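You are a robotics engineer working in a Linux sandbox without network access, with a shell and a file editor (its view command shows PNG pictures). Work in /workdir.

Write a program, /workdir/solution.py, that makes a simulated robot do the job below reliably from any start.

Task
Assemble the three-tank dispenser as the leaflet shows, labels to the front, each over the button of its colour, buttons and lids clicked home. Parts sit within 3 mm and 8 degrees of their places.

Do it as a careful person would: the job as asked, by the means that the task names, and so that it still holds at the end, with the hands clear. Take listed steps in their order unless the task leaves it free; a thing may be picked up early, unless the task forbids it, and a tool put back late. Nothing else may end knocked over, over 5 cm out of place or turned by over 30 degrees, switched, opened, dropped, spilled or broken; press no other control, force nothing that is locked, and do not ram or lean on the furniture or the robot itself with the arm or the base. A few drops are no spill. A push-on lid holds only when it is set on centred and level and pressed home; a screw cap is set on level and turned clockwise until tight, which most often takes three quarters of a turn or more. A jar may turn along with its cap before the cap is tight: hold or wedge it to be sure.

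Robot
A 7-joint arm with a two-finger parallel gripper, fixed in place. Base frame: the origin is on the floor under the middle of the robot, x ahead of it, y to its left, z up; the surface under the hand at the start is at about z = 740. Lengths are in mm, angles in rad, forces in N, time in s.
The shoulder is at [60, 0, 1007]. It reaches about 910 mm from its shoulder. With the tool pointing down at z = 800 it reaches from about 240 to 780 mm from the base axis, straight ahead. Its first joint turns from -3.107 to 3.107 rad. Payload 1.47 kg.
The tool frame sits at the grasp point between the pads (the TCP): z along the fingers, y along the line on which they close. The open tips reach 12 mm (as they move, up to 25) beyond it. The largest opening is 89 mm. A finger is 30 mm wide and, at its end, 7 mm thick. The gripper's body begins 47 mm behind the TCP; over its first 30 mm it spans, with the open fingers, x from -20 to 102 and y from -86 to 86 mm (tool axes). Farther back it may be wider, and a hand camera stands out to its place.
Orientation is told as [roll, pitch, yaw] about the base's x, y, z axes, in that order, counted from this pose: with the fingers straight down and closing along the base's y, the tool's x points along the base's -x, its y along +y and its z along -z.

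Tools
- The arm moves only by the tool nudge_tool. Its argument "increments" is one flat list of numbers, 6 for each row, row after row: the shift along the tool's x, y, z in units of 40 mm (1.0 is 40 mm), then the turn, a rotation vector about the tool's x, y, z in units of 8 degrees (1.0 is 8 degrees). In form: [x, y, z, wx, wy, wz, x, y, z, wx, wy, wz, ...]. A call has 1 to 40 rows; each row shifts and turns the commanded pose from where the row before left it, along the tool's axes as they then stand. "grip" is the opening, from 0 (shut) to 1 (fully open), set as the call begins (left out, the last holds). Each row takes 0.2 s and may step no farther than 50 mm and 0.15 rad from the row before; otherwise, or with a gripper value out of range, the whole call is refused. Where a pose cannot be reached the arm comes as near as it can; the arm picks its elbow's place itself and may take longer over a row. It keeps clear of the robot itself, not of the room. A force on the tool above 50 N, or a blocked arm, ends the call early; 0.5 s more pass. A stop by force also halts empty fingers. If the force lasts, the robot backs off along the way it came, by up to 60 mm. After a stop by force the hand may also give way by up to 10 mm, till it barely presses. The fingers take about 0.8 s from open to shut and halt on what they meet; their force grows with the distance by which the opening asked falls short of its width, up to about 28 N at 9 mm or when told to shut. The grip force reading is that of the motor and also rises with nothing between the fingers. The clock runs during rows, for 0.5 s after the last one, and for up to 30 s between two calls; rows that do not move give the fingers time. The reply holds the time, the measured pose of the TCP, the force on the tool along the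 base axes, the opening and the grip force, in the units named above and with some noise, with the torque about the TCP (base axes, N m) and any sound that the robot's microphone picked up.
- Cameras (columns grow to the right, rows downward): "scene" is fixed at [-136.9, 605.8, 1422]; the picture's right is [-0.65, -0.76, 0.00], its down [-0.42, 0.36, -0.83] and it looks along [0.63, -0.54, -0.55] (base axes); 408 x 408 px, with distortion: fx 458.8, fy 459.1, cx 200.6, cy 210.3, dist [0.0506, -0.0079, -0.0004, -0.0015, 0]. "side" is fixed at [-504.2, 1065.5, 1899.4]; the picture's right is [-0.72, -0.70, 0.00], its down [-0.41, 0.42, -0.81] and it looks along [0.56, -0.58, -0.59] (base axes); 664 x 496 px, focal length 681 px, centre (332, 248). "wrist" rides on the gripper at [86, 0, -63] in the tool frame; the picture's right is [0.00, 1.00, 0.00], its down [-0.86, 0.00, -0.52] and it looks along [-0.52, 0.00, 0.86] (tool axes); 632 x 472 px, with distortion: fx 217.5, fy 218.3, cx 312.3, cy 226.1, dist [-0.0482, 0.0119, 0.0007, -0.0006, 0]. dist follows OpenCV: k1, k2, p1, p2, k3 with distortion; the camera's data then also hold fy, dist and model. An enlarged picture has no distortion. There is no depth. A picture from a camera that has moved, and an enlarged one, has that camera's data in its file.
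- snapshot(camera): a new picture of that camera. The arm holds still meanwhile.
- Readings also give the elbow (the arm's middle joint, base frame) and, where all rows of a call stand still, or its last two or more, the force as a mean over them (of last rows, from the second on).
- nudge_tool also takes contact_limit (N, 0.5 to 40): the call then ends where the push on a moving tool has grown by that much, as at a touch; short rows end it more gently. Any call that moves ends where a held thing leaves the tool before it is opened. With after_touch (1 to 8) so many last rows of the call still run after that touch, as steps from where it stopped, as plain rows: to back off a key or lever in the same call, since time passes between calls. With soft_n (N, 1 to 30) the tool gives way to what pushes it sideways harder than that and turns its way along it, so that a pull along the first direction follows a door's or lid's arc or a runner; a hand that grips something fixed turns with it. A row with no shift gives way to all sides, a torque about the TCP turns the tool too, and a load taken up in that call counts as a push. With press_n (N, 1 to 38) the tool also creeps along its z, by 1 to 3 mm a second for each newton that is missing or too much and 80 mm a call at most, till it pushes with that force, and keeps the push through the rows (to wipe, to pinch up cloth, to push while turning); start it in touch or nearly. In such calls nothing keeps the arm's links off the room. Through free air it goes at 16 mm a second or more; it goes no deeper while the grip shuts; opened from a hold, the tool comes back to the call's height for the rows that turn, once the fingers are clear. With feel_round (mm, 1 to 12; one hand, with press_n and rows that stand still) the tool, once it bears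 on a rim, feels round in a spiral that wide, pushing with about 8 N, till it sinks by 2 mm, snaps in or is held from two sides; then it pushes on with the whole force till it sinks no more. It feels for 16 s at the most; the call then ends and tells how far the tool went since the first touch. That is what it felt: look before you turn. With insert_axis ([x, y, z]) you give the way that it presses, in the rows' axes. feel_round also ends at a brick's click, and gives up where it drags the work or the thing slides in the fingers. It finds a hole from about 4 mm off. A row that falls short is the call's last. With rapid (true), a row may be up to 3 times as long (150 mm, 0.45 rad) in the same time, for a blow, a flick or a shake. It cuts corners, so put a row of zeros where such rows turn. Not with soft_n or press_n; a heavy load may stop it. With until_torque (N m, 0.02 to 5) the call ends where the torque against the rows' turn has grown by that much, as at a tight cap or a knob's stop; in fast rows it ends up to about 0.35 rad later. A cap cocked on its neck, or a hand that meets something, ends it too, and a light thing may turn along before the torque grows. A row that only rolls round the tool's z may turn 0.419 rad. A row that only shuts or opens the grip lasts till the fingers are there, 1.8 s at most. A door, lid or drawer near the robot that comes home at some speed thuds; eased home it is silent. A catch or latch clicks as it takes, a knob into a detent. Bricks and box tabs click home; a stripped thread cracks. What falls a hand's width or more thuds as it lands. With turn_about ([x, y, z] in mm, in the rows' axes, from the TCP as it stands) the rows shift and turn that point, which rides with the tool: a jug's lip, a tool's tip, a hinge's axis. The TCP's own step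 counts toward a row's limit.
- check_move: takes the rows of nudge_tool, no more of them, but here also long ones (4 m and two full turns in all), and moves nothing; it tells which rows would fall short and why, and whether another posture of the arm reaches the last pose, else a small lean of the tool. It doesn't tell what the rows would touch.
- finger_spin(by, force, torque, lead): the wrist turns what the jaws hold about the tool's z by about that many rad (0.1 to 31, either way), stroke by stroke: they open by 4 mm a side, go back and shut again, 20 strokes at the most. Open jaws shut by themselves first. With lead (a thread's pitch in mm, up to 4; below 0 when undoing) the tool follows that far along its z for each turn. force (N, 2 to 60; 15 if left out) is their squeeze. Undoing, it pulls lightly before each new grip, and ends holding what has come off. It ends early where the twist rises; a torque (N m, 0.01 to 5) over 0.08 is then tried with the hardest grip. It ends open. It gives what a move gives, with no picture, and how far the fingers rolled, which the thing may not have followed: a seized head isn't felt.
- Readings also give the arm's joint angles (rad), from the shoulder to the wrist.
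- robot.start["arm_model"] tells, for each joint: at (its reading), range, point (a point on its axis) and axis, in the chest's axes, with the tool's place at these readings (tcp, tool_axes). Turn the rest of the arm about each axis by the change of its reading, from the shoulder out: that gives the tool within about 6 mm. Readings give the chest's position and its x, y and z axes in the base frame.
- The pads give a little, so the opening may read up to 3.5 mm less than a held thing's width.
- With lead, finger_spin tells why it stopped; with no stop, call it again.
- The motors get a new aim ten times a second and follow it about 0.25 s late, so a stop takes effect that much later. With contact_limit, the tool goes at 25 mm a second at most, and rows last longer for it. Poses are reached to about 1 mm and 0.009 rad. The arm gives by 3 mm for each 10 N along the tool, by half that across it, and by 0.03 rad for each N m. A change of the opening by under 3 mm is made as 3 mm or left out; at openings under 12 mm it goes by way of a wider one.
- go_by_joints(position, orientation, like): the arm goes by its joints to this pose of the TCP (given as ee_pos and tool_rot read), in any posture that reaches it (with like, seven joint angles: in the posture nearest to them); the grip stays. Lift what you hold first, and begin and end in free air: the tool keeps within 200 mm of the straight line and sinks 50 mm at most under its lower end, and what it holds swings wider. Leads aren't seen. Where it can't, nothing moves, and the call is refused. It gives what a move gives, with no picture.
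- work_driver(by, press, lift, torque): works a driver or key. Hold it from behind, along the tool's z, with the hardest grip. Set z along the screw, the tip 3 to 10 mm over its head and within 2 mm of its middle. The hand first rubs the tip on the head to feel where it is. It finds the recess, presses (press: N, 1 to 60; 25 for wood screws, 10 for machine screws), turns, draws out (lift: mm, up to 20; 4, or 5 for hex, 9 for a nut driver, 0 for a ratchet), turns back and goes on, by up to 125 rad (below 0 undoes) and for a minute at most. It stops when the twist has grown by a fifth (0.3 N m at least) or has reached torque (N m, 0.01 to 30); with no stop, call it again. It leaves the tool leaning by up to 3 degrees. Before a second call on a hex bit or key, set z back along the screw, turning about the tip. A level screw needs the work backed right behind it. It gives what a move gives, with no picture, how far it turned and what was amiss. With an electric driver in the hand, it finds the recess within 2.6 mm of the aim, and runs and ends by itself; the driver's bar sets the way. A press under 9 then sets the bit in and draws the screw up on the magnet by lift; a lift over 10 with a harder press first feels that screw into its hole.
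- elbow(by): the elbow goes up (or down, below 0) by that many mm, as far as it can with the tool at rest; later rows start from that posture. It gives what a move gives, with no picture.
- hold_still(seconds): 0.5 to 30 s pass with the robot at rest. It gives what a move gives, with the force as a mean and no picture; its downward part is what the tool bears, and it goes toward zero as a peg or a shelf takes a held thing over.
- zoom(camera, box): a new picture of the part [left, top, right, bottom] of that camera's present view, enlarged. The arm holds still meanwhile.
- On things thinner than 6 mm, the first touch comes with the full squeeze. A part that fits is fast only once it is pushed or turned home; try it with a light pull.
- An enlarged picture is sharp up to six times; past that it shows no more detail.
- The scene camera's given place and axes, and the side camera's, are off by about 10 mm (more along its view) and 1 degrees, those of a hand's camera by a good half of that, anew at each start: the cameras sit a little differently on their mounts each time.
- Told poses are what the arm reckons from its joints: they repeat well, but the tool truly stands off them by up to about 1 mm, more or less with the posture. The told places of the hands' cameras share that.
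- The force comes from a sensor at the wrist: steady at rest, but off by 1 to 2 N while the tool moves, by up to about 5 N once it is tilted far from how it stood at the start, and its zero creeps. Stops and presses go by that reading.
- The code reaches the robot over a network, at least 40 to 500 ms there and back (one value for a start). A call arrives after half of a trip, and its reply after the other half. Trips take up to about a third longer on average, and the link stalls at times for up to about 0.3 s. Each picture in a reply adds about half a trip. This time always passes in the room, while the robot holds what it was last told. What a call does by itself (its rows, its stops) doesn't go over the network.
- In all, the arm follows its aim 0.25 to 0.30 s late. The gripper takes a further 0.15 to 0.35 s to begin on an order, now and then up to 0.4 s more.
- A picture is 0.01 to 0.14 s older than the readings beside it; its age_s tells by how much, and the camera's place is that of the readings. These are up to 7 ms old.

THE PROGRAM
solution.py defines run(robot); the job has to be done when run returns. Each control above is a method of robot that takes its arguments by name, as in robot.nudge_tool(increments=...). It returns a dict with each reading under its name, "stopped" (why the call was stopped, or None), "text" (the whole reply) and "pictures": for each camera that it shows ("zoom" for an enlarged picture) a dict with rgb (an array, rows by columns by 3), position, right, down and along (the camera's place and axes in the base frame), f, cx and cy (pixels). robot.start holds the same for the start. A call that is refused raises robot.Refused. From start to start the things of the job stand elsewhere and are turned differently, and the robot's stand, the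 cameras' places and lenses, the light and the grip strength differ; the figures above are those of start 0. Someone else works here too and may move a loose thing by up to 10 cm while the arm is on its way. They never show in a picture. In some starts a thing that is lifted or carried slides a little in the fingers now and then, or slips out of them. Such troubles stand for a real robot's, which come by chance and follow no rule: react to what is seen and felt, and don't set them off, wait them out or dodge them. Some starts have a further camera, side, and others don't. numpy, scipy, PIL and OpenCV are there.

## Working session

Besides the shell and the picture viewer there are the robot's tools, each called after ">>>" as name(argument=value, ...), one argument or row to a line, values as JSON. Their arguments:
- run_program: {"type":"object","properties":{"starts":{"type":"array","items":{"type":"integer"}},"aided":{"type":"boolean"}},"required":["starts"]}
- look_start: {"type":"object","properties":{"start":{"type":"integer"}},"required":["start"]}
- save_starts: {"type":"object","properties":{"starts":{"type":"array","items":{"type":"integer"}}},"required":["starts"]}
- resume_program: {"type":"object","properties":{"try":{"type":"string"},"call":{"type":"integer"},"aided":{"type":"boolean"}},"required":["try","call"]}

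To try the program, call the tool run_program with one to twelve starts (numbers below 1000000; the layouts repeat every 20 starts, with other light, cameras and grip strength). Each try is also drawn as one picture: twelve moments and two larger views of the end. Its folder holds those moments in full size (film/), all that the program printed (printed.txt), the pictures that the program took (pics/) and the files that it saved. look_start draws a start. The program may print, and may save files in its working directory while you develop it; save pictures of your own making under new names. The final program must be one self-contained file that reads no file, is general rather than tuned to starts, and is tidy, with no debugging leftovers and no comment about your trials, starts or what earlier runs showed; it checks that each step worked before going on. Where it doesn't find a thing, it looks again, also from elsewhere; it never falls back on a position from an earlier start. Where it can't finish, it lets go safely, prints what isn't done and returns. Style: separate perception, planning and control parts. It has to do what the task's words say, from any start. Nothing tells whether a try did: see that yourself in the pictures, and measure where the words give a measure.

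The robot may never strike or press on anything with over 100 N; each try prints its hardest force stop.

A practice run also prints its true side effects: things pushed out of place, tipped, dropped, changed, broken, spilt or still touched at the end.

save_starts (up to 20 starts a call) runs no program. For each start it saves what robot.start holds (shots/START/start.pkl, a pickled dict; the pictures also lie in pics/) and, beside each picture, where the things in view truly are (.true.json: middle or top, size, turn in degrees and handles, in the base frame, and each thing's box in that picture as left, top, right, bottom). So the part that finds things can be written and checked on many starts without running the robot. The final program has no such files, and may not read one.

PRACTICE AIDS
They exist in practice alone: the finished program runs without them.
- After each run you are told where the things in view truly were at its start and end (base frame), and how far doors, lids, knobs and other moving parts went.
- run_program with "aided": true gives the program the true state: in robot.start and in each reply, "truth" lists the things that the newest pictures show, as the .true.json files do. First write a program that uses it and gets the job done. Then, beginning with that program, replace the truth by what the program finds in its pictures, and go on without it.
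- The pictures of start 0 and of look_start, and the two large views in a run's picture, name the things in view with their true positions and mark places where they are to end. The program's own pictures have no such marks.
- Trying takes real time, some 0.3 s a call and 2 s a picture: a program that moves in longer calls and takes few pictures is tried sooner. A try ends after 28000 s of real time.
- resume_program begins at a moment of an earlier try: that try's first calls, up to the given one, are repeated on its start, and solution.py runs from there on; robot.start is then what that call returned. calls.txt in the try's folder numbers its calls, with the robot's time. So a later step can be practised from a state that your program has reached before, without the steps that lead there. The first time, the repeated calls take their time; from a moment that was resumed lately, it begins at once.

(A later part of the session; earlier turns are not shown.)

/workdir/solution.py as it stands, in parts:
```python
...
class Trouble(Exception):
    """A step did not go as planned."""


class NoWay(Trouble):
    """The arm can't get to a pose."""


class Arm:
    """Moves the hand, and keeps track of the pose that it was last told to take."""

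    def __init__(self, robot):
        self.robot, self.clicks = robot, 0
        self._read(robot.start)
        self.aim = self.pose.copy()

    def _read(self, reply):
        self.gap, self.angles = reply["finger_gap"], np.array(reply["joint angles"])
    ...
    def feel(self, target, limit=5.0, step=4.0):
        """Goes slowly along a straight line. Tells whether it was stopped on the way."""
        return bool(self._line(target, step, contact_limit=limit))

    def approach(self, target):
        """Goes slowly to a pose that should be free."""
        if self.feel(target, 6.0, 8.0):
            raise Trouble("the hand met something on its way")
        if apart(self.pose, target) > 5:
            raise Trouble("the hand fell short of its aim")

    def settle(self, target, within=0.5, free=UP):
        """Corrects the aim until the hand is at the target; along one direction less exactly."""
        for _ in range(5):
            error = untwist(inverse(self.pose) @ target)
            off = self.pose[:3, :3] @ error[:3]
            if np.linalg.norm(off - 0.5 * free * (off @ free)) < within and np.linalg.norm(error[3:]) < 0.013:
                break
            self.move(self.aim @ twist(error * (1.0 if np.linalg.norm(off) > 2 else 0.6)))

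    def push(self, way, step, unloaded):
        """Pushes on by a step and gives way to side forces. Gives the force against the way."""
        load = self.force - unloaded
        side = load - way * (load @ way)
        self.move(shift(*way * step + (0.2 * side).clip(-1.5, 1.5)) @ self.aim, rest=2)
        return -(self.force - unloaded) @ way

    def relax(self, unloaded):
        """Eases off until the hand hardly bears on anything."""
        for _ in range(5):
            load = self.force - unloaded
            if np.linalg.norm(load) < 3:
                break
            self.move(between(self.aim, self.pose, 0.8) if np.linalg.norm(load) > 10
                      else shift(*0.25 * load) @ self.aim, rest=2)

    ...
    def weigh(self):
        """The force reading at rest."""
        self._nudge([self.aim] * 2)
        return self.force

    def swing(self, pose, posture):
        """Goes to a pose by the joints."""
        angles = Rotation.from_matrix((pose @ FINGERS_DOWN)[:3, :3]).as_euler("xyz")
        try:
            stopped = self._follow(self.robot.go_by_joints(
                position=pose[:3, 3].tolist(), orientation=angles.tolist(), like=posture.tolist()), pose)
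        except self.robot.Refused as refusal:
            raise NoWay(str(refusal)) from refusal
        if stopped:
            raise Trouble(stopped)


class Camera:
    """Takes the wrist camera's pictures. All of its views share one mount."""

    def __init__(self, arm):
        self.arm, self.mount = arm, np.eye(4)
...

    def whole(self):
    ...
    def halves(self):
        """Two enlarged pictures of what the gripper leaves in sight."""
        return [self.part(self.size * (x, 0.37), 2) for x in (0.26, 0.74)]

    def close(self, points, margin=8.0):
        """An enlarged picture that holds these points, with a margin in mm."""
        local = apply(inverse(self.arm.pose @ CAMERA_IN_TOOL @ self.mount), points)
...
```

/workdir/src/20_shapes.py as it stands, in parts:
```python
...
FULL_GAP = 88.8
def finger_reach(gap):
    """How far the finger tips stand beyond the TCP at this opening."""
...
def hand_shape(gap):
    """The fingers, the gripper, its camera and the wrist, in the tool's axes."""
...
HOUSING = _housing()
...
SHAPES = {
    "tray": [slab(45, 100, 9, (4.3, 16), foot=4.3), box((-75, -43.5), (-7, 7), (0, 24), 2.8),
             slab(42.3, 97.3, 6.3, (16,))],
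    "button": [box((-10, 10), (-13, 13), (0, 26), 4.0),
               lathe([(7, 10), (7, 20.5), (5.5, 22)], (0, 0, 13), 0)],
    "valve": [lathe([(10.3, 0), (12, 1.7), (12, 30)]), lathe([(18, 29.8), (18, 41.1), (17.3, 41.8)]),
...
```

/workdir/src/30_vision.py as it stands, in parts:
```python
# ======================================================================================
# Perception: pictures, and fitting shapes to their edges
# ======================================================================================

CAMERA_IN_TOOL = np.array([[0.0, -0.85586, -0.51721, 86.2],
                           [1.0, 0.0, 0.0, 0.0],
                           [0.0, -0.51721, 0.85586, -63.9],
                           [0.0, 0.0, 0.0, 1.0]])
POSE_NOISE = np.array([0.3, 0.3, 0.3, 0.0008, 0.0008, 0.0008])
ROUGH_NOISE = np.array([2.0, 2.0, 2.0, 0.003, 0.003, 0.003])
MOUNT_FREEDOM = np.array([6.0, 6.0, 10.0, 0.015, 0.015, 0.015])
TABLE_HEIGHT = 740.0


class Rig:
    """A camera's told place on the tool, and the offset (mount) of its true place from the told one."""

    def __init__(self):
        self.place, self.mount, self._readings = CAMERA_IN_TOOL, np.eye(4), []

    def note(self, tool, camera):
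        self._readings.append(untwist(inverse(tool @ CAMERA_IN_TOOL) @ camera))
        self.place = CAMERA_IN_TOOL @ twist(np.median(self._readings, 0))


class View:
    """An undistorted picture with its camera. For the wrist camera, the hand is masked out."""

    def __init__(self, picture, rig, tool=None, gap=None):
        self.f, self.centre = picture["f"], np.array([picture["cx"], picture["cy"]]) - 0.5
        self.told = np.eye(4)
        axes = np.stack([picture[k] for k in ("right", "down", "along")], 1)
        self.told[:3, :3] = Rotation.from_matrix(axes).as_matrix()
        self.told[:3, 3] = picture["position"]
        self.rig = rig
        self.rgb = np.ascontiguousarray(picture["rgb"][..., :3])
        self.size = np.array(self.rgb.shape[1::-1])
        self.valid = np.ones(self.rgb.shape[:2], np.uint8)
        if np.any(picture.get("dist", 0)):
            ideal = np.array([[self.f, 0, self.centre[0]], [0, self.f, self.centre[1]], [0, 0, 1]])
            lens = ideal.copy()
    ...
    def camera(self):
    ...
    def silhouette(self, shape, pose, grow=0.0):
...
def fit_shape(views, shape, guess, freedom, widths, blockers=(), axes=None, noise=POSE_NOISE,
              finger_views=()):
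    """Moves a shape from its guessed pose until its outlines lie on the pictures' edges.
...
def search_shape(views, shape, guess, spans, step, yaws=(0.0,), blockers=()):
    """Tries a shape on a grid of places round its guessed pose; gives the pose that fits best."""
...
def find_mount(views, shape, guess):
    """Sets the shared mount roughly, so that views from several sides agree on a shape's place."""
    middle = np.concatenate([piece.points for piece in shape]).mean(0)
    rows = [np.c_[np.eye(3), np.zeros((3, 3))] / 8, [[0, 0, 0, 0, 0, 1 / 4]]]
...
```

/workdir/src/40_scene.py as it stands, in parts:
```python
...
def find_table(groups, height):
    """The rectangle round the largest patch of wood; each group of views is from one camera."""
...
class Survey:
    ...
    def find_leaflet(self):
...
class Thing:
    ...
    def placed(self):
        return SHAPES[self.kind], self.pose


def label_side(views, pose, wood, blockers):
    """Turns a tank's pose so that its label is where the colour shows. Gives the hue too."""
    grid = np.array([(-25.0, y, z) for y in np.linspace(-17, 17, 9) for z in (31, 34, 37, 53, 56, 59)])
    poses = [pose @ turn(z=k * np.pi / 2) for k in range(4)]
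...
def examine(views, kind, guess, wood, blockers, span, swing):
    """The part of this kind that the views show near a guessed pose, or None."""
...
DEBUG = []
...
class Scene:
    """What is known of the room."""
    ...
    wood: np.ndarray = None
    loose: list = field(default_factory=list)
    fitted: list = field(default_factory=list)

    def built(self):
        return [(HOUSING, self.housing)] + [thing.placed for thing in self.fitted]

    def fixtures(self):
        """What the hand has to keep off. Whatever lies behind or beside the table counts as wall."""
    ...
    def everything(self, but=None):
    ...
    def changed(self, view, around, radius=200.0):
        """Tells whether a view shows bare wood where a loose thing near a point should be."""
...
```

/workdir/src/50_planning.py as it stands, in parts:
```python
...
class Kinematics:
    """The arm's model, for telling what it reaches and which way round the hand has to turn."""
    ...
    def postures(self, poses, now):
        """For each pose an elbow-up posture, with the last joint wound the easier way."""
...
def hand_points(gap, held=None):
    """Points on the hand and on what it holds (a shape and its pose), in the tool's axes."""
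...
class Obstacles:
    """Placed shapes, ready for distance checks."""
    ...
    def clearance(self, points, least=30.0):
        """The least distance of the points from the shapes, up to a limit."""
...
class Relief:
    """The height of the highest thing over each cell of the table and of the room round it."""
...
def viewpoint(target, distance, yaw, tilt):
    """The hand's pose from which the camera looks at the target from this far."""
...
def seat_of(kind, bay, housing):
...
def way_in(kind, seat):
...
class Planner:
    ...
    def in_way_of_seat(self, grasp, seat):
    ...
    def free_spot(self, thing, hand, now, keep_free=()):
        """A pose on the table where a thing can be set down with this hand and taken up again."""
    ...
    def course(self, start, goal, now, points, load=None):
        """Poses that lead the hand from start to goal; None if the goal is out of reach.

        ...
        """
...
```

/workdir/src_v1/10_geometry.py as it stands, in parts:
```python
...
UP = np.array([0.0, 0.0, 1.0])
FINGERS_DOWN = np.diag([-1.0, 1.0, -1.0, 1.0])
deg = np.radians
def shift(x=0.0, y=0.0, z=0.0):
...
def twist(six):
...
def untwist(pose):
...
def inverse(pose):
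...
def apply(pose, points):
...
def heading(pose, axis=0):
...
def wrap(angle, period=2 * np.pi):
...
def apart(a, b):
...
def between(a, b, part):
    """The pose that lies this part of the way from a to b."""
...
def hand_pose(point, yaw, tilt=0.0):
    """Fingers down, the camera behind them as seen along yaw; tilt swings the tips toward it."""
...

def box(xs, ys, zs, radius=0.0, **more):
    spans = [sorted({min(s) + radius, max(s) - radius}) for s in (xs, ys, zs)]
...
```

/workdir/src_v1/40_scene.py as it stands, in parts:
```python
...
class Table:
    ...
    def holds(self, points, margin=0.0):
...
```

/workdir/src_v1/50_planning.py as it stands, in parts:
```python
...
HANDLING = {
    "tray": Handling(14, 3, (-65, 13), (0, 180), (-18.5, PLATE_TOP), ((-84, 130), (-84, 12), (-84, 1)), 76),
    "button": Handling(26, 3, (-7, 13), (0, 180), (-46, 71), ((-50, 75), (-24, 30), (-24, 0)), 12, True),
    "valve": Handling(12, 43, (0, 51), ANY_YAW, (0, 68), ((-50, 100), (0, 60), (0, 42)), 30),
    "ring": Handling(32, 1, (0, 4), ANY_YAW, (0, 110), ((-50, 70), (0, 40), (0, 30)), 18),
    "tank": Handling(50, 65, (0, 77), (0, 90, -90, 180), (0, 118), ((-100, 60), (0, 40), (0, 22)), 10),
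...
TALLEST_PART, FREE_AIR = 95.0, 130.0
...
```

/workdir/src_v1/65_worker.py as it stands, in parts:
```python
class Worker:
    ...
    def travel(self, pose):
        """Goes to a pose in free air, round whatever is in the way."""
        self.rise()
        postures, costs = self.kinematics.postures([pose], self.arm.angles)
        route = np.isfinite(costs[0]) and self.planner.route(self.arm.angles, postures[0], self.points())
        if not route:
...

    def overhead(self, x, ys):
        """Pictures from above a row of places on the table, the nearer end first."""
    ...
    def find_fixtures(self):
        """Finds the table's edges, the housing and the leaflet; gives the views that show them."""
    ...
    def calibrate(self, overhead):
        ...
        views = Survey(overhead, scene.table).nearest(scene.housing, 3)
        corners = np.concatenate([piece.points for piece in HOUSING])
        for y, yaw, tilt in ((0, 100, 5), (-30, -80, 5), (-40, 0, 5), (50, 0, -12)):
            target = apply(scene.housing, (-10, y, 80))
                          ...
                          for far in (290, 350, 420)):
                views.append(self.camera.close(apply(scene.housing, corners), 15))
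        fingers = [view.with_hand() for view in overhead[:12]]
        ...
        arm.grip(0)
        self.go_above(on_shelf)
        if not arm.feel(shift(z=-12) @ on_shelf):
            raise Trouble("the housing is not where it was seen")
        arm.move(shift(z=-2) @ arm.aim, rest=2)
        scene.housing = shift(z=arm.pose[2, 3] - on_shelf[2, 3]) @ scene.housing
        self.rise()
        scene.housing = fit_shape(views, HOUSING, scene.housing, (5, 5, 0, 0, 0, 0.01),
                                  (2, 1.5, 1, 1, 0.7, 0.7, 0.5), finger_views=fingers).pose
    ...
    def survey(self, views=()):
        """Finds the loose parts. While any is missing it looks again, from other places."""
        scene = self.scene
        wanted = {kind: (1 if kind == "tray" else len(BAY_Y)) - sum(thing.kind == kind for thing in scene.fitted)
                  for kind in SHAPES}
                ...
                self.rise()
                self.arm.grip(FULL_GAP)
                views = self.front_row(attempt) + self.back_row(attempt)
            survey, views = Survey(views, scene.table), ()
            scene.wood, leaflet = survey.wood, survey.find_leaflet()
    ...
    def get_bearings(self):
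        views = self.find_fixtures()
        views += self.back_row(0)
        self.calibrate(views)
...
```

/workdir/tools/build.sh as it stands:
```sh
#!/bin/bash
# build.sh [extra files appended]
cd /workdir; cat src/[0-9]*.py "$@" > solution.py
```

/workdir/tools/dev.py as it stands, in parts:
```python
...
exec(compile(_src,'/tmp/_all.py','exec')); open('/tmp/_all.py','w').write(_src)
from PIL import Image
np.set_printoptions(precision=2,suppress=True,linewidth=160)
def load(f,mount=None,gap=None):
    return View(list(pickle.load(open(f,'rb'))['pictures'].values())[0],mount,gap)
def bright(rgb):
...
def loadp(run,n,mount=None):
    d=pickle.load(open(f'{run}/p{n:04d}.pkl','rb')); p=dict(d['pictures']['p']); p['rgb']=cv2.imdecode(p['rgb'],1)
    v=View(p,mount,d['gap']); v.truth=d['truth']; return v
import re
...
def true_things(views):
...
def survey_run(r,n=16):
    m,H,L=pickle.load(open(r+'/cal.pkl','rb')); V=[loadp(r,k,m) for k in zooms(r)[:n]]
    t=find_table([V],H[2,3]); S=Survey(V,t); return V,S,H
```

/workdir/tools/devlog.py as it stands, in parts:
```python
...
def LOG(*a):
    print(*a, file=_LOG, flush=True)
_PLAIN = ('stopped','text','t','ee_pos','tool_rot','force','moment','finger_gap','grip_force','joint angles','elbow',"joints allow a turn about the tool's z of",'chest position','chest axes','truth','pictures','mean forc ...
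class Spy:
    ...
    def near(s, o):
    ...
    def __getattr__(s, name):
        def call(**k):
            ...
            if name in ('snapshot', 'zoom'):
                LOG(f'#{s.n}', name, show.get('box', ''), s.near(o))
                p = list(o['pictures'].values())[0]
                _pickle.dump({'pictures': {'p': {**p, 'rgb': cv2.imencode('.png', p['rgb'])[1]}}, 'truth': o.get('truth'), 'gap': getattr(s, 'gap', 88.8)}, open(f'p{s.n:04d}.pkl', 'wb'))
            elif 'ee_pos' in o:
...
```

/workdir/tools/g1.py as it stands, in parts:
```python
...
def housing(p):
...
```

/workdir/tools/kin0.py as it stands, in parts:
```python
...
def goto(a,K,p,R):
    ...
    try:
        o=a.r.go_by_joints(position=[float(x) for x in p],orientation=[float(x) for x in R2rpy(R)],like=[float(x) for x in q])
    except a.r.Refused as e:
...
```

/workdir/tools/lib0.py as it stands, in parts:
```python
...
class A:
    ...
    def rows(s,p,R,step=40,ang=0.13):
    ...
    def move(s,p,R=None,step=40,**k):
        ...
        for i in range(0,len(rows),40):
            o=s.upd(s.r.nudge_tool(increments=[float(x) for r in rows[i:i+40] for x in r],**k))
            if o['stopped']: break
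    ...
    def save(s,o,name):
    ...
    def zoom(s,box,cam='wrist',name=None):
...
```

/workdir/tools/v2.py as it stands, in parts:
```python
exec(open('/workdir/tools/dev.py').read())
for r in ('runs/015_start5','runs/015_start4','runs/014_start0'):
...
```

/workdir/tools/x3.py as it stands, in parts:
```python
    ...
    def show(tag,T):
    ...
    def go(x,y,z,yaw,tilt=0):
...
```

```bash
cd /workdir && cat > src/60_control.py <<'E'
# ======================================================================================
# Control: the arm and its camera
# ======================================================================================

class Trouble(Exception):
    """A step did not go as planned."""


class NoWay(Trouble):
    """The arm can't get to a pose."""


class Arm:
    """Moves the hand, and keeps track of the pose that it was last told to take."""

    def __init__(self, robot):
        self.robot, self.clicks = robot, 0
        self._read(robot.start)
        self.aim = self.pose.copy()

    def _read(self, reply):
        self.gap, self.angles = reply["finger_gap"], np.array(reply["joint angles"])
        self.force = np.array(reply.get("mean force", reply["force"]))
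        self.pose = shift(*reply["ee_pos"])
        self.pose[:3, :3] = Rotation.from_euler("xyz", reply["tool_rot"]).as_matrix()
        self.pose = self.pose @ FINGERS_DOWN
        self.clicks += any(word in str(reply.get("heard", "")) for word in ("snap", "click"))

    def _call(self, control, aim, **arguments):
        """Runs a control that should end at the aim. Gives the reason if it ended early."""
        try:
            reply = getattr(self.robot, control)(**arguments)
        except self.robot.Refused as refusal:
            raise NoWay(str(refusal)) from refusal
        self._read(reply)
        short = "out of reach" in reply["text"]
        self.aim = self.pose.copy() if reply["stopped"] or short else aim.copy()
        if short:
            raise NoWay("the arm fell short of its aim")
        return reply["stopped"]

    def _rows(self, poses):
        steps = [untwist(inverse(a) @ b) for a, b in zip([self.aim, *poses], poses)]
        return (np.array(steps) / np.repeat([40.0, deg(8)], 3)).ravel().tolist()

    def _nudge(self, poses, **options):
        for first in range(0, len(poses), 40):
            some = poses[first:first + 40]
            stopped = self._call("nudge_tool", some[-1], increments=self._rows(some), **options)
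            if stopped:
                return stopped
        return None

    def _line(self, target, step):
        angle = np.linalg.norm(untwist(inverse(self.aim) @ target)[3:])
        count = int(max(apart(self.aim, target) / step, angle / 0.1)) + 1
        return [between(self.aim, target, (k + 1) / count) for k in range(count)]

    def reaches(self, poses):
        """Tells whether the arm, as it stands, can follow these poses."""
        some = poses[::-(len(poses) // 40 + 1)][::-1]
        try:
            text = self.robot.check_move(increments=self._rows(some))["text"]
            LOG("  check", text[:300]) if "every row is in reach" not in text else None
            return "every row is in reach" in text
        except self.robot.Refused:
            return False

    def follow(self, poses):
        stopped = self._nudge(poses)
        if stopped:
            raise Trouble(stopped)

    def move(self, target, step=20.0, rest=0):
        """Goes along a straight line, and stands still for some rows."""
        self.follow(self._line(target, step) + [target] * rest)

    def feel(self, target, limit=5.0, step=4.0):
        """Goes slowly along a straight line. Tells whether it was stopped on the way."""
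        return bool(self._nudge(self._line(target, step), contact_limit=limit))

    def approach(self, target):
        """Goes slowly to a pose that should be free."""
        if self.feel(target, 6.0, 8.0):
            raise Trouble("the hand met something on its way")

    def settle(self, target, within=0.5, free=UP):
        """Corrects the aim until the hand is at the target; along one direction less exactly."""
        for _ in range(5):
            error = untwist(inverse(self.pose) @ target)
            off = self.pose[:3, :3] @ error[:3]
            if np.linalg.norm(off - 0.5 * free * (off @ free)) < within and np.linalg.norm(error[3:]) < 0.013:
                break
            self.move(self.aim @ twist(error * (1.0 if np.linalg.norm(off) > 2 else 0.6)))

    def push(self, way, step, unloaded):
        """Pushes on by a step and gives way to side forces. Gives the force against the way."""
        load = self.force - unloaded
        side = load - way * (load @ way)
        self.move(shift(*way * step + (0.2 * side).clip(-1.5, 1.5)) @ self.aim, rest=2)
        return -(self.force - unloaded) @ way

    def feel_round(self, way):
        """Feels round for the opening with what the hand holds."""
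        self._nudge([self.aim] * 2, press_n=10, feel_round=4, insert_axis=(way @ self.aim[:3, :3]).tolist())
        self.aim = self.pose.copy()

    def relax(self, unloaded):
        """Eases off until the hand hardly bears on anything."""
        for _ in range(5):
            load = self.force - unloaded
            if np.linalg.norm(load) < 4:
                break
            self.move(between(self.aim, self.pose, 0.8) if np.linalg.norm(load) > 10
                      else shift(*0.25 * load) @ self.aim, rest=2)

    def grip(self, gap):
        self._nudge([self.aim], grip=float(np.clip(gap / FULL_GAP, 0, 1)))

    def weigh(self):
        """The force reading at rest."""
        self._nudge([self.aim] * 2)
        return self.force

    def raise_elbow(self):
        self._call("elbow", self.aim, by=150)

    def swing(self, pose, posture):
        """Goes to a pose by the joints."""
        angles = Rotation.from_matrix((pose @ FINGERS_DOWN)[:3, :3]).as_euler("xyz")
        stopped = self._call("go_by_joints", pose, position=pose[:3, 3].tolist(),
                             orientation=angles.tolist(), like=posture.tolist())
        if stopped:
            raise Trouble(stopped)


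class Camera:
    """Takes the wrist camera's pictures."""

    def __init__(self, arm):
        self.arm, self.rig = arm, Rig()
        self.lens = arm.robot.start["pictures"]["wrist"]
        self.size = np.array(self.lens["rgb"].shape[1::-1])

    def view(self, picture):
        return View(picture, self.rig, self.arm.pose, self.arm.gap)

    def whole(self):
        return self.view(self.arm.robot.snapshot(camera="wrist")["pictures"]["wrist"])

    def part(self, middle, times):
        half = self.size / 2 / np.clip(times, 1, 6)
        middle = np.clip(middle, half, self.size - half)
        corners = np.r_[middle - half, middle + half].round().astype(int)
        return self.view(self.arm.robot.zoom(camera="wrist", box=corners.tolist())["pictures"]["zoom"])

    def halves(self):
        """Two enlarged pictures of what the gripper leaves in sight."""
        return [self.part(self.size * (x, 0.37), 2) for x in (0.26, 0.74)]

    def close(self, points, margin=8.0):
        """An enlarged picture that holds these points, with a margin in mm."""
        local = apply(inverse(self.arm.pose @ self.rig.place @ self.rig.mount), points)
        depth = local[:, 2:].clip(40)
        flat = (local[:, :2] / depth).clip(-1.5, 1.5)
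        flat *= 1 + self.lens["dist"][0] * (flat ** 2).sum(1, keepdims=True)
        low, high = (flat - margin / depth).min(0), (flat + margin / depth).max(0)
        middle = (low + high) / 2 * self.lens["f"] + (self.lens["cx"], self.lens["cy"])
        return self.part(middle, (self.size / (high - low) / self.lens["f"]).min())


E
python3 - <<'E'
p='/workdir/src/65_worker.py'; s=open(p).read()
i=s.index('    def overhead(self')
s='''# ======================================================================================
# Control: getting about and looking round
# ======================================================================================

class Worker:
    """Takes the hand through the room and keeps the scene up to date."""

    def __init__(self, robot):
        self.arm, self.kinematics = Arm(robot), Kinematics(robot.start)
        self.camera = Camera(self.arm)
        groups = [[self.camera.view(picture) if name == "wrist" else View(picture, Rig())]
                  for name, picture in robot.start["pictures"].items()]
        self.scene = Scene(find_table(groups, TABLE_HEIGHT))
        self.planner = Planner(self.kinematics, self.scene)
        self.held = None
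        self.bay_hues = None

    def points(self):
        return hand_points(self.arm.gap, self.held and self.held.placed)

    def rise(self):
        """Lifts the hand straight up, over everything loose."""
        lift = self.scene.table.height + FREE_AIR - apply(self.arm.aim, self.points())[:, 2].min()
        if lift > 5:
            self.arm.move(shift(z=lift) @ self.arm.aim)

    def travel(self, goal):
        """Goes to a pose, over or round whatever is in the way."""
        arm, load = self.arm, self.held and self.held.corners
        course = self.planner.course(arm.aim, goal, arm.angles, self.points(), load)
        if not course or not arm.reaches(course):
            LOG("  NOWAY", goal[:3, 3], bool(course))
            raise NoWay("there is no clear way")
        arm.follow(course)
        if not self.held and abs(arm.angles[2]) > 0.5 and abs(arm.angles[6]) < 2.8:
            arm.raise_elbow()

    def go_above(self, pose):
        """Goes to where the hand is just over everything loose, straight above a pose."""
        lift = self.scene.table.height + FREE_AIR - apply(pose, self.points())[:, 2].min()
        self.travel(shift(z=max(lift, 45)) @ pose)

    def visit(self, poses):
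        """Goes to the first of these poses that can be reached."""
        fixed = Obstacles(self.scene.fixtures() + [thing.placed for thing in self.scene.loose])
        for pose in poses:
            try:
                if fixed.clearance(apply(pose, self.points())) > 12:
                    self.travel(pose)
                    return True
            except NoWay:
                continue
        return False

'''+s[i:]
s=s.replace("corners = np.concatenate([piece.points for piece in HOUSING])\n        ","").replace("apply(scene.housing, corners)","apply(scene.housing, corners_of(HOUSING))")
s=s.replace('''        self.go_above(on_shelf)
''','''        self.travel(shift(z=25) @ on_shelf)
''').replace('''[2, 3]) @ scene.housing
        self.rise()
''','''[2, 3]) @ scene.housing
        arm.move(shift(z=25) @ arm.aim)
''')
s=s.replace('''                self.rise()
                self.arm.grip(FULL_GAP)
''','''                self.rise()
                self.arm.grip(FULL_GAP)
''')
s=s.replace('''        views = self.find_fixtures()
''','''        self.arm.grip(FULL_GAP)
        views = self.find_fixtures()
''')
open(p,'w').write(s)

p='/workdir/src/10_geometry.py'; s=open(p).read()
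s=s.replace('''def box(xs''','''def corners_of(shape):
    return np.concatenate([piece.points for piece in shape])


def box(xs''')
open(p,'w').write(s)
p='/workdir/src/30_vision.py'; s=open(p).read()
s=s.replace("np.concatenate([piece.points for piece in shape]).mean(0)","corners_of(shape).mean(0)")
open(p,'w').write(s)
p='/workdir/src/40_scene.py'; s=open(p).read()
s=s.replace('''        return SHAPES[self.kind], self.pose
''','''        return SHAPES[self.kind], self.pose

    @property
    def corners(self):
        return apply(self.pose, corners_of(SHAPES[self.kind]))
''')
s=s.replace("    loose: list = field(default_factory=list)\n    fitted: list = field(default_factory=list)","    loose: list = field(default_factory=list)\n    fitted: dict = field(default_factory=dict)   # by kind and bay")
s=s.replace("[thing.placed for thing in self.fitted]","[thing.placed for thing in self.fitted.values()]")
open(p,'w').write(s)
p='/workdir/src/65_worker.py'; s=open(p).read()
s=s.replace("sum(thing.kind == kind for thing in scene.fitted)","sum(key[0] == kind for key in scene.fitted)")
open(p,'w').write(s)
E
cat > src/70_job.py <<'E'
# ======================================================================================
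# The job
# ======================================================================================

STEPS = [("tray", 1)] + [(kind, bay) for kind in ("button", "valve", "ring", "tank", "lid") for bay in range(3)]
RESTS_ON = {"ring": "valve", "tank": "ring", "lid": "tank"}
BAY_NAMES = ("left", "middle", "right")
HARDEST_PUSH = 41.0
FINE = (2, 1.5, 1, 0.7, 0.5, 0.4)


class Assembler(Worker):
    """Fetches the parts one by one, puts them in and checks them."""

    def __init__(self, robot):
        super().__init__(robot)
        self.stale = False

    def look_at(self, kind, pose, margin=10.0):
        return self.camera.close(Thing(kind, pose).corners, margin)

    def holding(self, kind):
        return -(7 if kind == "ring" else 3.5) < self.arm.gap - HANDLING[kind].width < 3

    # ---- Taking a part up and setting it down

    def find_again(self, thing, guess, span):
        """A close look at a part that is about to be gripped. Gives its pose."""
        seen = examine([self.look_at(thing.kind, guess, span + 6)], thing.kind, guess, self.scene.wood,
                       self.scene.everything(but=thing), span, deg(span))
        LOG("  seen", DEBUG[-1].notes, SHOW(inverse(guess) @ DEBUG[-1].pose))
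        if (seen is None or abs(wrap(heading(seen.pose) - heading(guess))) > deg(15)
                or abs(wrap(seen.hue - thing.hue)) > 0.7):
            raise Trouble(f"the {thing.kind} is no longer where it was")
        return seen.pose

    def pick(self, grasp):
        arm, scene, thing, kind = self.arm, self.scene, grasp.thing, grasp.thing.kind
        LOG("PICK", kind, grasp.part[:3, 3], "cost", round(grasp.cost, 2), "gap", grasp.gap, SHOW(grasp.part @ grasp.hand @ FINGERS_DOWN))
        self.go_above(grasp.part @ grasp.hand)
        arm.grip(grasp.gap)
        if scene.changed(self.camera.whole(), grasp.part[:3, 3]):
            raise Trouble("something has been moved")
        arm.approach(shift(z=45) @ grasp.part @ grasp.hand)
        thing.pose = self.find_again(thing, grasp.part, 8.0)
        target = thing.pose @ grasp.hand
        arm.move(shift(z=45) @ target)
        arm.approach(target)
        arm.settle(target, 1.0)
        self.find_again(thing, thing.pose, 2.0)
        arm.grip(0)
        if not self.holding(kind):
            raise Trouble(f"the fingers missed the {kind}")
        fit = fit_shape([self.look_at(kind, thing.pose)], *thing.placed, (2, 3, 0, 0, 0, 0.05), FINE,
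                        scene.everything(but=thing))
        LOG("  gripped", round(fit.match, 2), fit.points, SHOW(grasp.hand @ inverse(arm.pose) @ fit.pose))
        scene.loose.remove(thing)
        self.held = Thing(kind, inverse(arm.pose) @ fit.pose, thing.hue)

    def check_hold(self, view):
        """Measures anew how the part lies between the fingers."""
        held, tool = self.held, view.tool
        if not self.holding(held.kind):
            raise Trouble(f"the {held.kind} has left the fingers")
        spin = 0.04 if held.kind == "lid" else 0.004
        fit = fit_shape([view], SHAPES[held.kind], tool @ held.pose, (1.5, 0.4, 1.5, 0.005, 0.04, spin),
                        FINE, axes=tool @ shift(z=15), noise=0.0)
        LOG("  hold", round(fit.match, 2), fit.points, SHOW(inverse(tool @ held.pose) @ fit.pose))
        held.pose = inverse(tool) @ fit.pose

    def let_go(self):
        self.arm.grip(HANDLING[self.held.kind].width + 9)
        self.held = None

    def set_aside(self, keep_free=()):
        """Sets the held part down on a free spot of the table."""
        arm, held = self.arm, self.held
        now = Thing(held.kind, arm.pose @ held.pose, held.hue)
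        spot = self.planner.free_spot(now, inverse(held.pose), arm.angles, keep_free)
        if spot is None:
            raise NoWay(f"there is no room to set the {held.kind} down")
        LOG("ASIDE", held.kind, spot[:3, 3])
        self.travel(shift(z=CARRY_GAP) @ spot @ inverse(held.pose))
        self.check_hold(self.look_at(held.kind, arm.pose @ held.pose))
        arm.move(shift(z=CARRY_GAP) @ spot @ inverse(held.pose))
        arm.feel(shift(z=-CARRY_GAP - 6) @ arm.aim, 3.0, 2.0)
        if not self.holding(held.kind):
            raise Trouble(f"the {held.kind} has left the fingers")
        self.let_go()
        self.scene.loose.append(Thing(held.kind, spot, held.hue))

    def candidates(self, kind, bay):
        things = [thing for thing in self.scene.loose if thing.kind == kind]
        if kind not in ("button", "tank"):
            return things
        return [thing for thing in things if self.bay_of(thing.hue) == bay]

    def bay_of(self, hue):
        return np.argmin(np.abs(wrap(np.array(self.bay_hues) - hue)))

    def fetch(self, kind, bay):
        """Takes up a part for this seat, after clearing away what hinders that."""
        planner, seat = self.planner, seat_of(kind, bay, self.scene.housing)
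        for _ in range(8):
            things = self.candidates(kind, bay)
            if not things:
                raise Trouble(f"no {kind} is in sight")
            grasps = list(filter(None, (planner.grasp(thing, self.arm.angles, seat) for thing in things)))
            grasp = min(grasps, key=lambda grasp: grasp.cost, default=None)
            hindrances = grasp.in_way + planner.in_way_of_seat(grasp, seat) if grasp else things[:1]
            if not hindrances:
                return self.pick(grasp)
            clearing = planner.grasp(hindrances[0], self.arm.angles)
            if clearing and clearing.in_way:
                clearing = planner.grasp(clearing.in_way[0], self.arm.angles)
            if clearing is None or clearing.in_way:
                raise NoWay(f"the way to the {kind} can't be cleared")
            keep_free = [([box((-200, 0), (-115, 115), (0, 150))], self.scene.housing)]
            if grasp:
                keep_free += [(hand_shape(grasp.gap), grasp.part @ grasp.hand)]
            self.pick(clearing)
            self.set_aside(keep_free)
        raise NoWay(f"the way to the {kind} can't be cleared")

    # ---- Putting a part in

    def local_seat(self, view, kind, bay):
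        """The seat as this view shows it: the arm's reckoning is off a little with each posture."""
        scene = self.scene
        in_hand = [(SHAPES[kind], view.tool @ self.held.pose)] if self.held else []
        if kind == "lid":
            tank = scene.fitted["tank", bay]
            fit = fit_shape([view], *tank.placed, (1.0, 1.0, 0.3, 0, 0, 0.02), FINE[1:], in_hand, noise=0.0)
            LOG("  seat", round(fit.match, 2), fit.points, SHOW(inverse(tank.pose) @ fit.pose))
            return fit.pose @ shift(z=HANDLING["lid"].seat[1] - HANDLING["tank"].seat[1])
        fit = fit_shape([view], HOUSING, scene.housing, (1.0, 1.0, 0.3, 0, 0, 0.002), FINE[1:],
                        in_hand + scene.built()[1:], noise=0.0)
        LOG("  seat", round(fit.match, 2), fit.points, SHOW(inverse(scene.housing) @ fit.pose))
        return seat_of(kind, bay, fit.pose)

    def drive(self, home, way, unloaded, limit_at):
        """Pushes toward home in small steps, up to a force that depends on how far it still is."""
        arm, clicks, force = self.arm, self.arm.clicks, 0.0
        for _ in range(30):
            short = (home - arm.pose)[:3, 3] @ way
            if force >= limit_at(short) or short < -4 or (arm.clicks > clicks and short < 3):
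                break
            force = arm.push(way, np.clip((limit_at(short) - force) / 2.2, 1.0, 3.0), unloaded)
        arm.relax(unloaded)
        LOG("  driven: short", round((home - arm.pose)[:3, 3] @ way, 1), "force", round(force, 1), "clicks", arm.clicks - clicks, "side", (home - arm.pose)[:3, 3])
        return (home - arm.pose)[:3, 3] @ way

    def put_in(self, kind, seat, feel_round):
        """Takes the held part along its way in. Tells whether it got past the rim; if not, backs out."""
        arm, how = self.arm, HANDLING[kind]
        way = seat[:3, :3] @ how.way
        *stops, home = [stop @ inverse(self.held.pose) for stop in way_in(kind, seat)]
        if kind == "tray":
            home = shift(z=1.0) @ home
        arm.move(stops[0])
        unloaded = arm.weigh()
        for stop in stops[1:]:
            arm.feel(stop, 6.0, 8.0)
            if apart(arm.pose, stop) > 4:
                break
            arm.settle(stop, 0.45, way)
        else:
            def limit_at(short):
                return 12.0 if short > how.rim - 2.5 else HARDEST_PUSH if how.clicks or short > 1.5 else 7.0
            arm.feel(shift(*way * ((home - arm.pose)[:3, 3] @ way + 4)) @ arm.aim, 5.0, 2.5)
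            LOG("  felt", (home - arm.pose)[:3, 3])
            short = self.drive(home, way, unloaded, limit_at) if self.holding(kind) else how.rim
            if short > how.rim - 2.5 and feel_round and self.holding(kind):
                arm.feel_round(way)
                short = self.drive(home, way, unloaded, limit_at)
            if short <= how.rim - 2.5:
                return True
        for stop in stops[::-1] if apart(arm.pose, stops[-1]) < 10 else stops[:1]:
            arm.move(stop)
        return False

    def insert(self, kind, bay):
        """Puts the held part in its seat and lets go. Gives the seat as it was seen."""
        arm, seat = self.arm, seat_of(kind, bay, self.scene.housing)
        self.travel(way_in(kind, seat)[0] @ inverse(self.held.pose))
        for attempt in range(4):
            view = self.camera.close(np.r_[apply(arm.pose, self.held.corners), Thing(kind, seat).corners], 12)
            self.check_hold(view)
            seat = self.local_seat(view, kind, bay)
            if self.put_in(kind, seat, attempt > 0) and self.holding(kind):
                self.let_go()
                return seat
        raise Trouble(f"the {kind} doesn't go in")

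    def press_home(self, kind, seat):
        """Presses a part home with the finger tips. Gives how far it still stands out."""
        arm, how = self.arm, HANDLING[kind]
        (gap, x, z), way = how.press, seat[:3, :3] @ how.way
        home = seat @ hand_pose((x, 0, z + finger_reach(gap)), 0)
        start = shift(*-way * (how.rim + 3)) @ home
        arm.move(shift(*-way * 30) @ arm.aim)
        arm.grip(gap)
        if np.linalg.norm(untwist(inverse(arm.aim) @ start)[3:]) < deg(35):
            arm.move(start)
        else:
            self.travel(start)
        arm.settle(start, 0.8, way)
        unloaded = arm.weigh()
        arm.feel(shift(*way * (how.rim + 7)) @ arm.aim, 5.0, 2.5)
        short = self.drive(home, way, unloaded, lambda short: HARDEST_PUSH if how.clicks or short > 0.5 else 20.0)
        arm.move(start)
        return short

    def inspect(self, kind, bay):
        """Looks at a seat from the front. Tells whether the right part sits there as it should."""
        scene, shape, how = self.scene, SHAPES[kind], HANDLING[kind]
        seat = seat_of(kind, bay, scene.housing)
        target = apply(seat, corners_of(shape).mean(0))
        if not self.visit(viewpoint(target, far, heading(seat), deg(tilt))
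                          for far, tilt in ((190, -8), (190, 0), (240, 0), (300, 8))):
            raise NoWay(f"the {kind} can't be looked at")
        view = self.look_at(kind, seat, 22)
        seat = self.local_seat(view, kind, bay)
        others = [(HOUSING, scene.housing)] + [thing.placed for key, thing in scene.fitted.items() if key != (kind, bay)]
        guess = search_shape([view], shape, seat @ shift(*-8 * how.way), 11 * np.abs(how.way), 1.0, blockers=others)
        fit = fit_shape([view], shape, guess, np.r_[0.6 + 2 * np.abs(how.way), 0.02, 0.02, 0.03], FINE, others, noise=0.0)
        off = untwist(inverse(seat) @ fit.pose)
        LOG("  placed", kind, round(fit.match, 2), fit.points, SHOW(inverse(seat) @ fit.pose))
        if kind == "tank":
            pose, hue = label_side([view], fit.pose, scene.wood, others)
            if abs(wrap(heading(pose) - heading(seat))) > 1 or self.bay_of(hue) != bay:
                return False
        return fit.match > 0.4 and np.linalg.norm(off[:3]) < 2.5 and np.linalg.norm(off[3:]) < deg(6)

    # ---- The steps

    def recover(self):
        """Gets the hand free and empty after something went wrong."""
        arm = self.arm
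        self.stale = True
        arm.weigh()
        if self.held and self.holding(self.held.kind):
            try:
                self.set_aside()
            except Trouble:
                if self.holding(self.held.kind):
                    raise
        self.held = None
        arm.grip(arm.gap + 10)
        self.rise()

    def install(self, kind, bay):
        scene, how = self.scene, HANDLING[kind]
        if self.stale:
            self.survey()
            self.stale = False
        self.fetch(kind, bay)
        hue, clicks = self.held.hue, self.arm.clicks
        seat = self.insert(kind, bay)
        scene.fitted[kind, bay] = Thing(kind, seat_of(kind, bay, scene.housing), hue)
        try:
            if how.press and not (how.clicks and self.arm.clicks > clicks):
                self.press_home(kind, seat)
            if not self.inspect(kind, bay):
                LOG("NOTPLACED")
        except Trouble:
            del scene.fitted[kind, bay]
            raise

    def assemble(self):
        for kind, bay in STEPS:
            for _ in range(4):
                if (kind, bay) in self.scene.fitted or (kind in RESTS_ON and (RESTS_ON[kind], bay) not in self.scene.fitted):
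                    break
                try:
                    LOG("=====", kind, bay)
                    self.install(kind, bay)
                except Trouble as trouble:
                    LOG("TROUBLE", kind, bay, trouble)
                    self.recover()


def run(robot):
    job = Assembler(robot)
    try:
        job.get_bearings()
        LOG_CAL(job)
        job.assemble()
        job.rise()
    except Trouble as trouble:
        print("Stopped:", trouble)
    missing = [kind if kind == "tray" else f"{BAY_NAMES[bay]} {kind}" for kind, bay in STEPS
               if (kind, bay) not in job.scene.fitted]
    print("Not done: " + ", ".join(missing) if missing else "The dispenser is assembled.")
E
cat >> tools/devlog.py <<'E'
def SHOW(p): return untwist(p) * [1, 1, 1, 57.3, 57.3, 57.3]
def LOG_CAL(job):
    _pickle.dump(((job.camera.rig.place, job.camera.rig.mount), job.scene.housing, job.scene.leaflet, job.bay_hues), open("cal.pkl", "wb"))
    LOG("CAL", SHOW(job.camera.rig.mount), job.camera.rig.place[:3, 3], job.scene.housing[:3, 3], np.degrees(heading(job.scene.housing)), np.degrees(job.bay_hues or 0))
_run = run
def run(robot):
    import traceback
    t0 = _time.time()
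    try: _run(Spy(robot))
    except Exception:
        LOG("CRASH", traceback.format_exc()); print("CRASH", traceback.format_exc()[-300:])
    LOG("END real", round(_time.time() - t0), "cpu", round(_time.process_time()))
E
python3 - <<'E'
p='/workdir/tools/devlog.py'; s=open(p).read()
s=s.replace("'gap': getattr(s, 'gap', 88.8)}","'gap': getattr(s, 'gap', 88.8), 'tool': getattr(s, 'tool', None)}")
s=s.replace("LOG(f'#{s.n}', name, show.get('box', ''), s.near(o))","LOG(f'#{s.n}', name, show.get('box', ''), s.near(o), list(o) if s.n < 6 else '')")
open(p,'w').write(s)
p='/workdir/tools/dev.py'; s=open(p).read()
s=s.replace("from PIL import Image\n","from PIL import Image\ndef LOG(*a): pass\ndef SHOW(p): return untwist(p) * [1, 1, 1, 57.3, 57.3, 57.3]\n")
s=s.replace('''    v=View(p,mount,d['gap']); v.truth''','''    rig=mount or Rig(); place=rig.place
    v=View(p,rig); v.gap=d['gap']; v.valid&=1-v.silhouette(hand_shape(d['gap']),v.tool,grow=3.0); v.truth''')
s=s.replace('''    m,H,L=pickle.load(open(r+'/cal.pkl','rb')); V=''','''    m,H,L=cal(r)[:3]; V=''')
s+='''def cal(r):
    c=list(pickle.load(open(r+'/cal.pkl','rb'))); rig=Rig()
    if isinstance(c[0],tuple): rig.place,rig.mount=c[0]
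    else: rig.mount=c[0]
    return [rig]+c[1:]
'''
open(p,'w').write(s)
E
cat > tools/c2.py <<'E'
import sys; sys.path.insert(0,'/workdir/tools')
from dev import *
import time
s=int(sys.argv[1])
V,S,H=survey_run(f'runs/013_start{s}'); L=S.find_leaflet(); sc=Scene(S.table,H,L,S.wood,true_things(V))
st=pickle.load(open(f'shots/{s}/start.pkl','rb')); K=Kinematics(st); P=Planner(K,sc); now=np.array(st['joint angles'])
R=Relief(sc.fixtures()+[t.placed for t in sc.loose],740.)
im=cv2.cvtColor((255-(R.heights-740).clip(0,200)).astype('uint8'),cv2.COLOR_GRAY2RGB); im=cv2.resize(im,None,fx=3,fy=3,interpolation=0)
for kind,bay in STEPS:
    seat=seat_of(kind,bay,H); gs=[P.grasp(t,now,seat) for t in sc.loose if t.kind==kind]
    g=min(filter(None,gs),key=lambda g:g.cost); sc.loose.remove(g.thing)
    for t in g.in_way+P.in_way_of_seat(g,seat): print('  in way',t.kind)
    held=Thing(kind,inverse(g.hand)); a=g.part@g.hand; b=way_in(kind,seat)[0]@g.hand
    q=K.postures([a],now)[0][0]; t0=time.time()
    c=P.course(a,b,q,hand_points(HANDLING[kind].width,held.placed),held.corners)
    xyz=np.array([(p@held.pose)[:3,3] for p in c]); steps=[untwist(inverse(u)@v) for u,v in zip([a]+c,c)]
    print(kind,bay,len(c),f'{time.time()-t0:.1f}s max step {max(np.linalg.norm(u[:3]) for u in steps):.0f} {max(np.linalg.norm(u[3:]) for u in steps):.2f} end {apart(c[-1],b):.1f}',(xyz[::4,2]-740).round().astype(int).tolist())
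    for p in xyz:
        u=(p[:2]-R.CORNER)/R.CELL*3; cv2.circle(im,(int(u[1]),int(u[0])),2,(int(min(255,(p[2]-740)*2)),0,int(max(0,255-(p[2]-740)*2))),-1)
    sc.fitted[kind,bay]=Thing(kind,seat)
Image.fromarray(np.ascontiguousarray(im[::-1,::-1][230:800,350:1500])).save('view/a.png')
E
python3 tools/c2.py 9
```

```text
  in way lid
tray 1 42 0.7s max step 14 0.13 end 0.0 [9, 18, 18, 18, 18, 18, 18, 26, 26, 27, 30]
button 0 37 0.3s max step 15 0.02 end 0.0 [9, 21, 44, 30, 18, 38, 39, 47, 39, 71]
  in way button
button 1 26 0.2s max step 15 0.00 end 0.0 [9, 30, 22, 25, 39, 41, 71]
button 2 17 0.2s max step 15 0.03 end 0.0 [9, 18, 27, 39, 71]
valve 0 52 0.4s max step 15 0.00 end 0.0 [9, 18, 18, 18, 18, 18, 18, 18, 18, 26, 48, 90, 116]
valve 1 24 0.3s max step 14 0.09 end 0.0 [9, 19, 49, 99, 116, 116]
valve 2 29 0.3s max step 14 0.12 end 0.0 [9, 49, 73, 98, 147, 166, 152, 113]
ring 0 19 0.2s max step 15 0.08 end 0.0 [9, 33, 86, 116, 146]
ring 1 23 0.2s max step 14 0.07 end 0.0 [9, 50, 73, 122, 166, 159]
ring 2 35 0.4s max step 15 0.02 end 0.0 [9, 35, 41, 61, 85, 100, 144, 166, 160]
tank 0 55 0.4s max step 15 0.10 end 0.0 [9, 18, 18, 18, 18, 18, 18, 18, 18, 18, 58, 111, 140, 166]
tank 1 29 0.2s max step 15 0.00 end 0.0 [10, 23, 18, 42, 94, 120, 146, 143]
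tank 2 72 0.7s max step 15 0.12 end 0.0 [9, 18, 18, 18, 18, 18, 18, 18, 18, 18, 18, 18, 23, 31, 58, 109, 133, 153]
lid 0 50 0.4s max step 15 0.05 end 0.0 [9, 18, 20, 18, 18, 37, 43, 43, 69, 122, 175, 225, 226]
lid 1 39 0.3s max step 15 0.09 end 0.0 [9, 18, 18, 41, 43, 53, 106, 159, 213, 226]
lid 2 22 0.2s max step 15 0.03 end 0.0 [14, 69, 122, 174, 226, 226]
```

View /workdir/view/a.png

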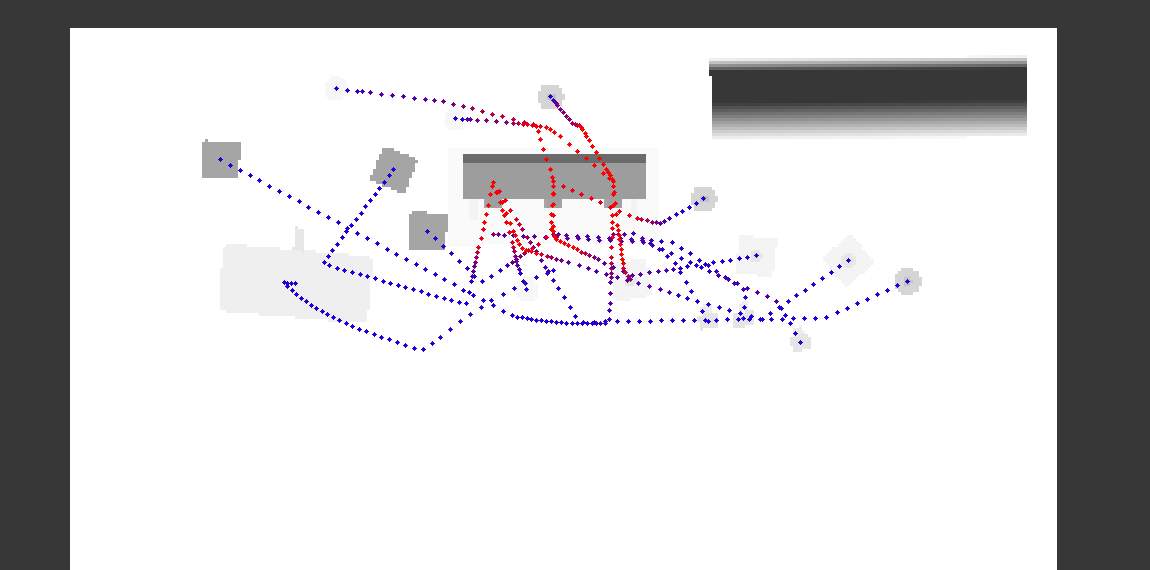

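```bash
cd /workdir && tools/build.sh tools/devlog.py && python3 -c "import ast;ast.parse(open('solution.py').read())"
```

```text
(no output)
```

>>> run_program(
  starts=[0,5],
  aided=true,
)

```text
start 0: the program ran to its end; ended at 1039 s after 708 calls; force stops 0; side effects: none; picture: runs/017_start0/film.png
truly, at the start (base frame, mm): drip tray middle [389.0, 252.0, 752.0], turned -90.0 degrees; valve middle [565.0, -281.0, 770.0], turned -42.0 degrees; seal ring middle [609.0, 182.0, 744.0], turned -131.0 degrees; green label tank middle [624.0, 259.0, 785.0], turned -110.0 degrees; valve middle [444.0, -61.0, 770.0], turned -110.0 degrees; seal ring middle [650.0, 98.0, 744.0], turned -12.0 degrees; yellow label tank middle [508.0, 134.0, 785.0], turned -65.0 degrees; valve middle [359.0, -106.0, 770.0], turned 175.0 degrees; seal ring middle [433.0, 106.0, 744.0], turned 165.0 degrees; pink label tank middle [541.0, 374.0, 785.0], turned -121.0 degrees; green push button middle [387.0, -326.0, 753.0], turned -69.0 degrees; tank lid middle [385.0, -176.0, 752.0], turned -136.0 degrees; yellow push button middle [443.0, -314.0, 753.0], turned -86.0 degrees; tank lid middle [492.0, -243.0, 752.0], turned -107.0 degrees; pink push button middle [422.0, -248.0, 753.0], turned -103.0 degrees; tank lid middle [439.0, -430.0, 752.0], turned 105.0 degrees
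truly, at the end (base frame, mm): drip tray middle [516.0, -56.0, 757.0], turned -90.0 degrees; valve middle [565.0, -281.0, 770.0], turned -42.0 degrees; seal ring middle [609.0, 182.0, 744.0], turned -131.0 degrees; green label tank middle [624.0, 259.0, 785.0], turned -110.0 degrees; valve middle [550.0, 24.0, 838.0], turned 65.0 degrees; seal ring middle [650.0, 98.0, 744.0], turned -12.0 degrees; yellow label tank middle [508.0, 134.0, 785.0], turned -65.0 degrees; valve middle [536.0, -374.0, 770.0], turned 25.0 degrees; seal ring middle [433.0, 106.0, 744.0], turned 165.0 degrees; pink label tank middle [541.0, 374.0, 785.0], turned -121.0 degrees; green push button middle [510.0, 25.0, 824.0], turned -90.0 degrees; tank lid middle [342.0, -239.0, 752.0], turned 90.0 degrees; yellow push button middle [510.0, -55.0, 824.0], turned -90.0 degrees; tank lid middle [492.0, -243.0, 752.0], turned -107.0 degrees; pink push button middle [510.0, -135.0, 824.0], turned -90.0 degrees; tank lid middle [439.0, -430.0, 752.0], turned 105.0 degrees
CRASH lution.py", line 697, in find_fixture
    fit = fit_shape(views, shape, pose, (8, 8, 8, 0, 0, 0.05), (4, 3, 3, 2, 2), noise=ROUGH_NOISE)
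  File "solution.py", line 476, in fit_shape
    frame, rig = axes.copy(), views[0].rig
                              ~~~~~^^^
IndexError: list index out of range

start 5: the program ran to its end; ended at 395 s after 310 calls; force stops 0; side effects: none; picture: runs/017_start5/film.png
truly, at the start (base frame, mm): drip tray middle [441.0, 337.0, 752.0], turned 74.0 degrees; valve middle [404.0, 5.0, 770.0], turned 71.0 degrees; seal ring middle [685.0, 2.0, 744.0], turned -43.0 degrees; green label tank middle [675.0, 193.0, 785.0], turned -72.0 degrees; valve middle [540.0, -266.0, 770.0], turned 160.0 degrees; seal ring middle [653.0, 76.0, 744.0], turned 38.0 degrees; yellow label tank middle [589.0, 194.0, 785.0], turned -104.0 degrees; valve middle [666.0, -146.0, 770.0], turned 92.0 degrees; seal ring middle [397.0, 90.0, 744.0], turned -59.0 degrees; pink label tank middle [572.0, 384.0, 785.0], turned -12.0 degrees; green push button middle [415.0, -314.0, 753.0], turned -118.0 degrees; tank lid middle [363.0, -181.0, 752.0], turned -81.0 degrees; yellow push button middle [392.0, -390.0, 753.0], turned -81.0 degrees; tank lid middle [510.0, -353.0, 752.0], turned -17.0 degrees; pink push button middle [333.0, -252.0, 753.0], turned -96.0 degrees; tank lid middle [410.0, -467.0, 752.0], turned -48.0 degrees
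truly, at the end (base frame, mm): drip tray middle [516.0, -55.0, 757.0], turned -90.0 degrees; valve middle [357.0, 171.0, 770.0], turned 131.0 degrees; seal ring middle [685.0, 2.0, 744.0], turned -43.0 degrees; green label tank middle [675.0, 193.0, 785.0], turned -72.0 degrees; valve middle [540.0, -266.0, 770.0], turned 160.0 degrees; seal ring middle [653.0, 76.0, 744.0], turned 38.0 degrees; yellow label tank middle [589.0, 194.0, 785.0], turned -104.0 degrees; valve middle [666.0, -146.0, 770.0], turned 92.0 degrees; seal ring middle [397.0, 90.0, 744.0], turned -59.0 degrees; pink label tank middle [572.0, 384.0, 785.0], turned -12.0 degrees; green push button middle [510.0, 25.0, 824.0], turned -90.0 degrees; tank lid middle [363.0, -181.0, 752.0], turned -81.0 degrees; yellow push button middle [392.0, -390.0, 753.0], turned -81.0 degrees; tank lid middle [510.0, -353.0, 752.0], turned -17.0 degrees; pink push button middle [333.0, -252.0, 753.0], turned -96.0 degrees; tank lid middle [410.0, -467.0, 752.0], turned -48.0 degrees
CRASH lution.py", line 697, in find_fixture
    fit = fit_shape(views, shape, pose, (8, 8, 8, 0, 0, 0.05), (4, 3, 3, 2, 2), noise=ROUGH_NOISE)
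  File "solution.py", line 476, in fit_shape
    frame, rig = axes.copy(), views[0].rig
                              ~~~~~^^^
IndexError: list index out of range
```

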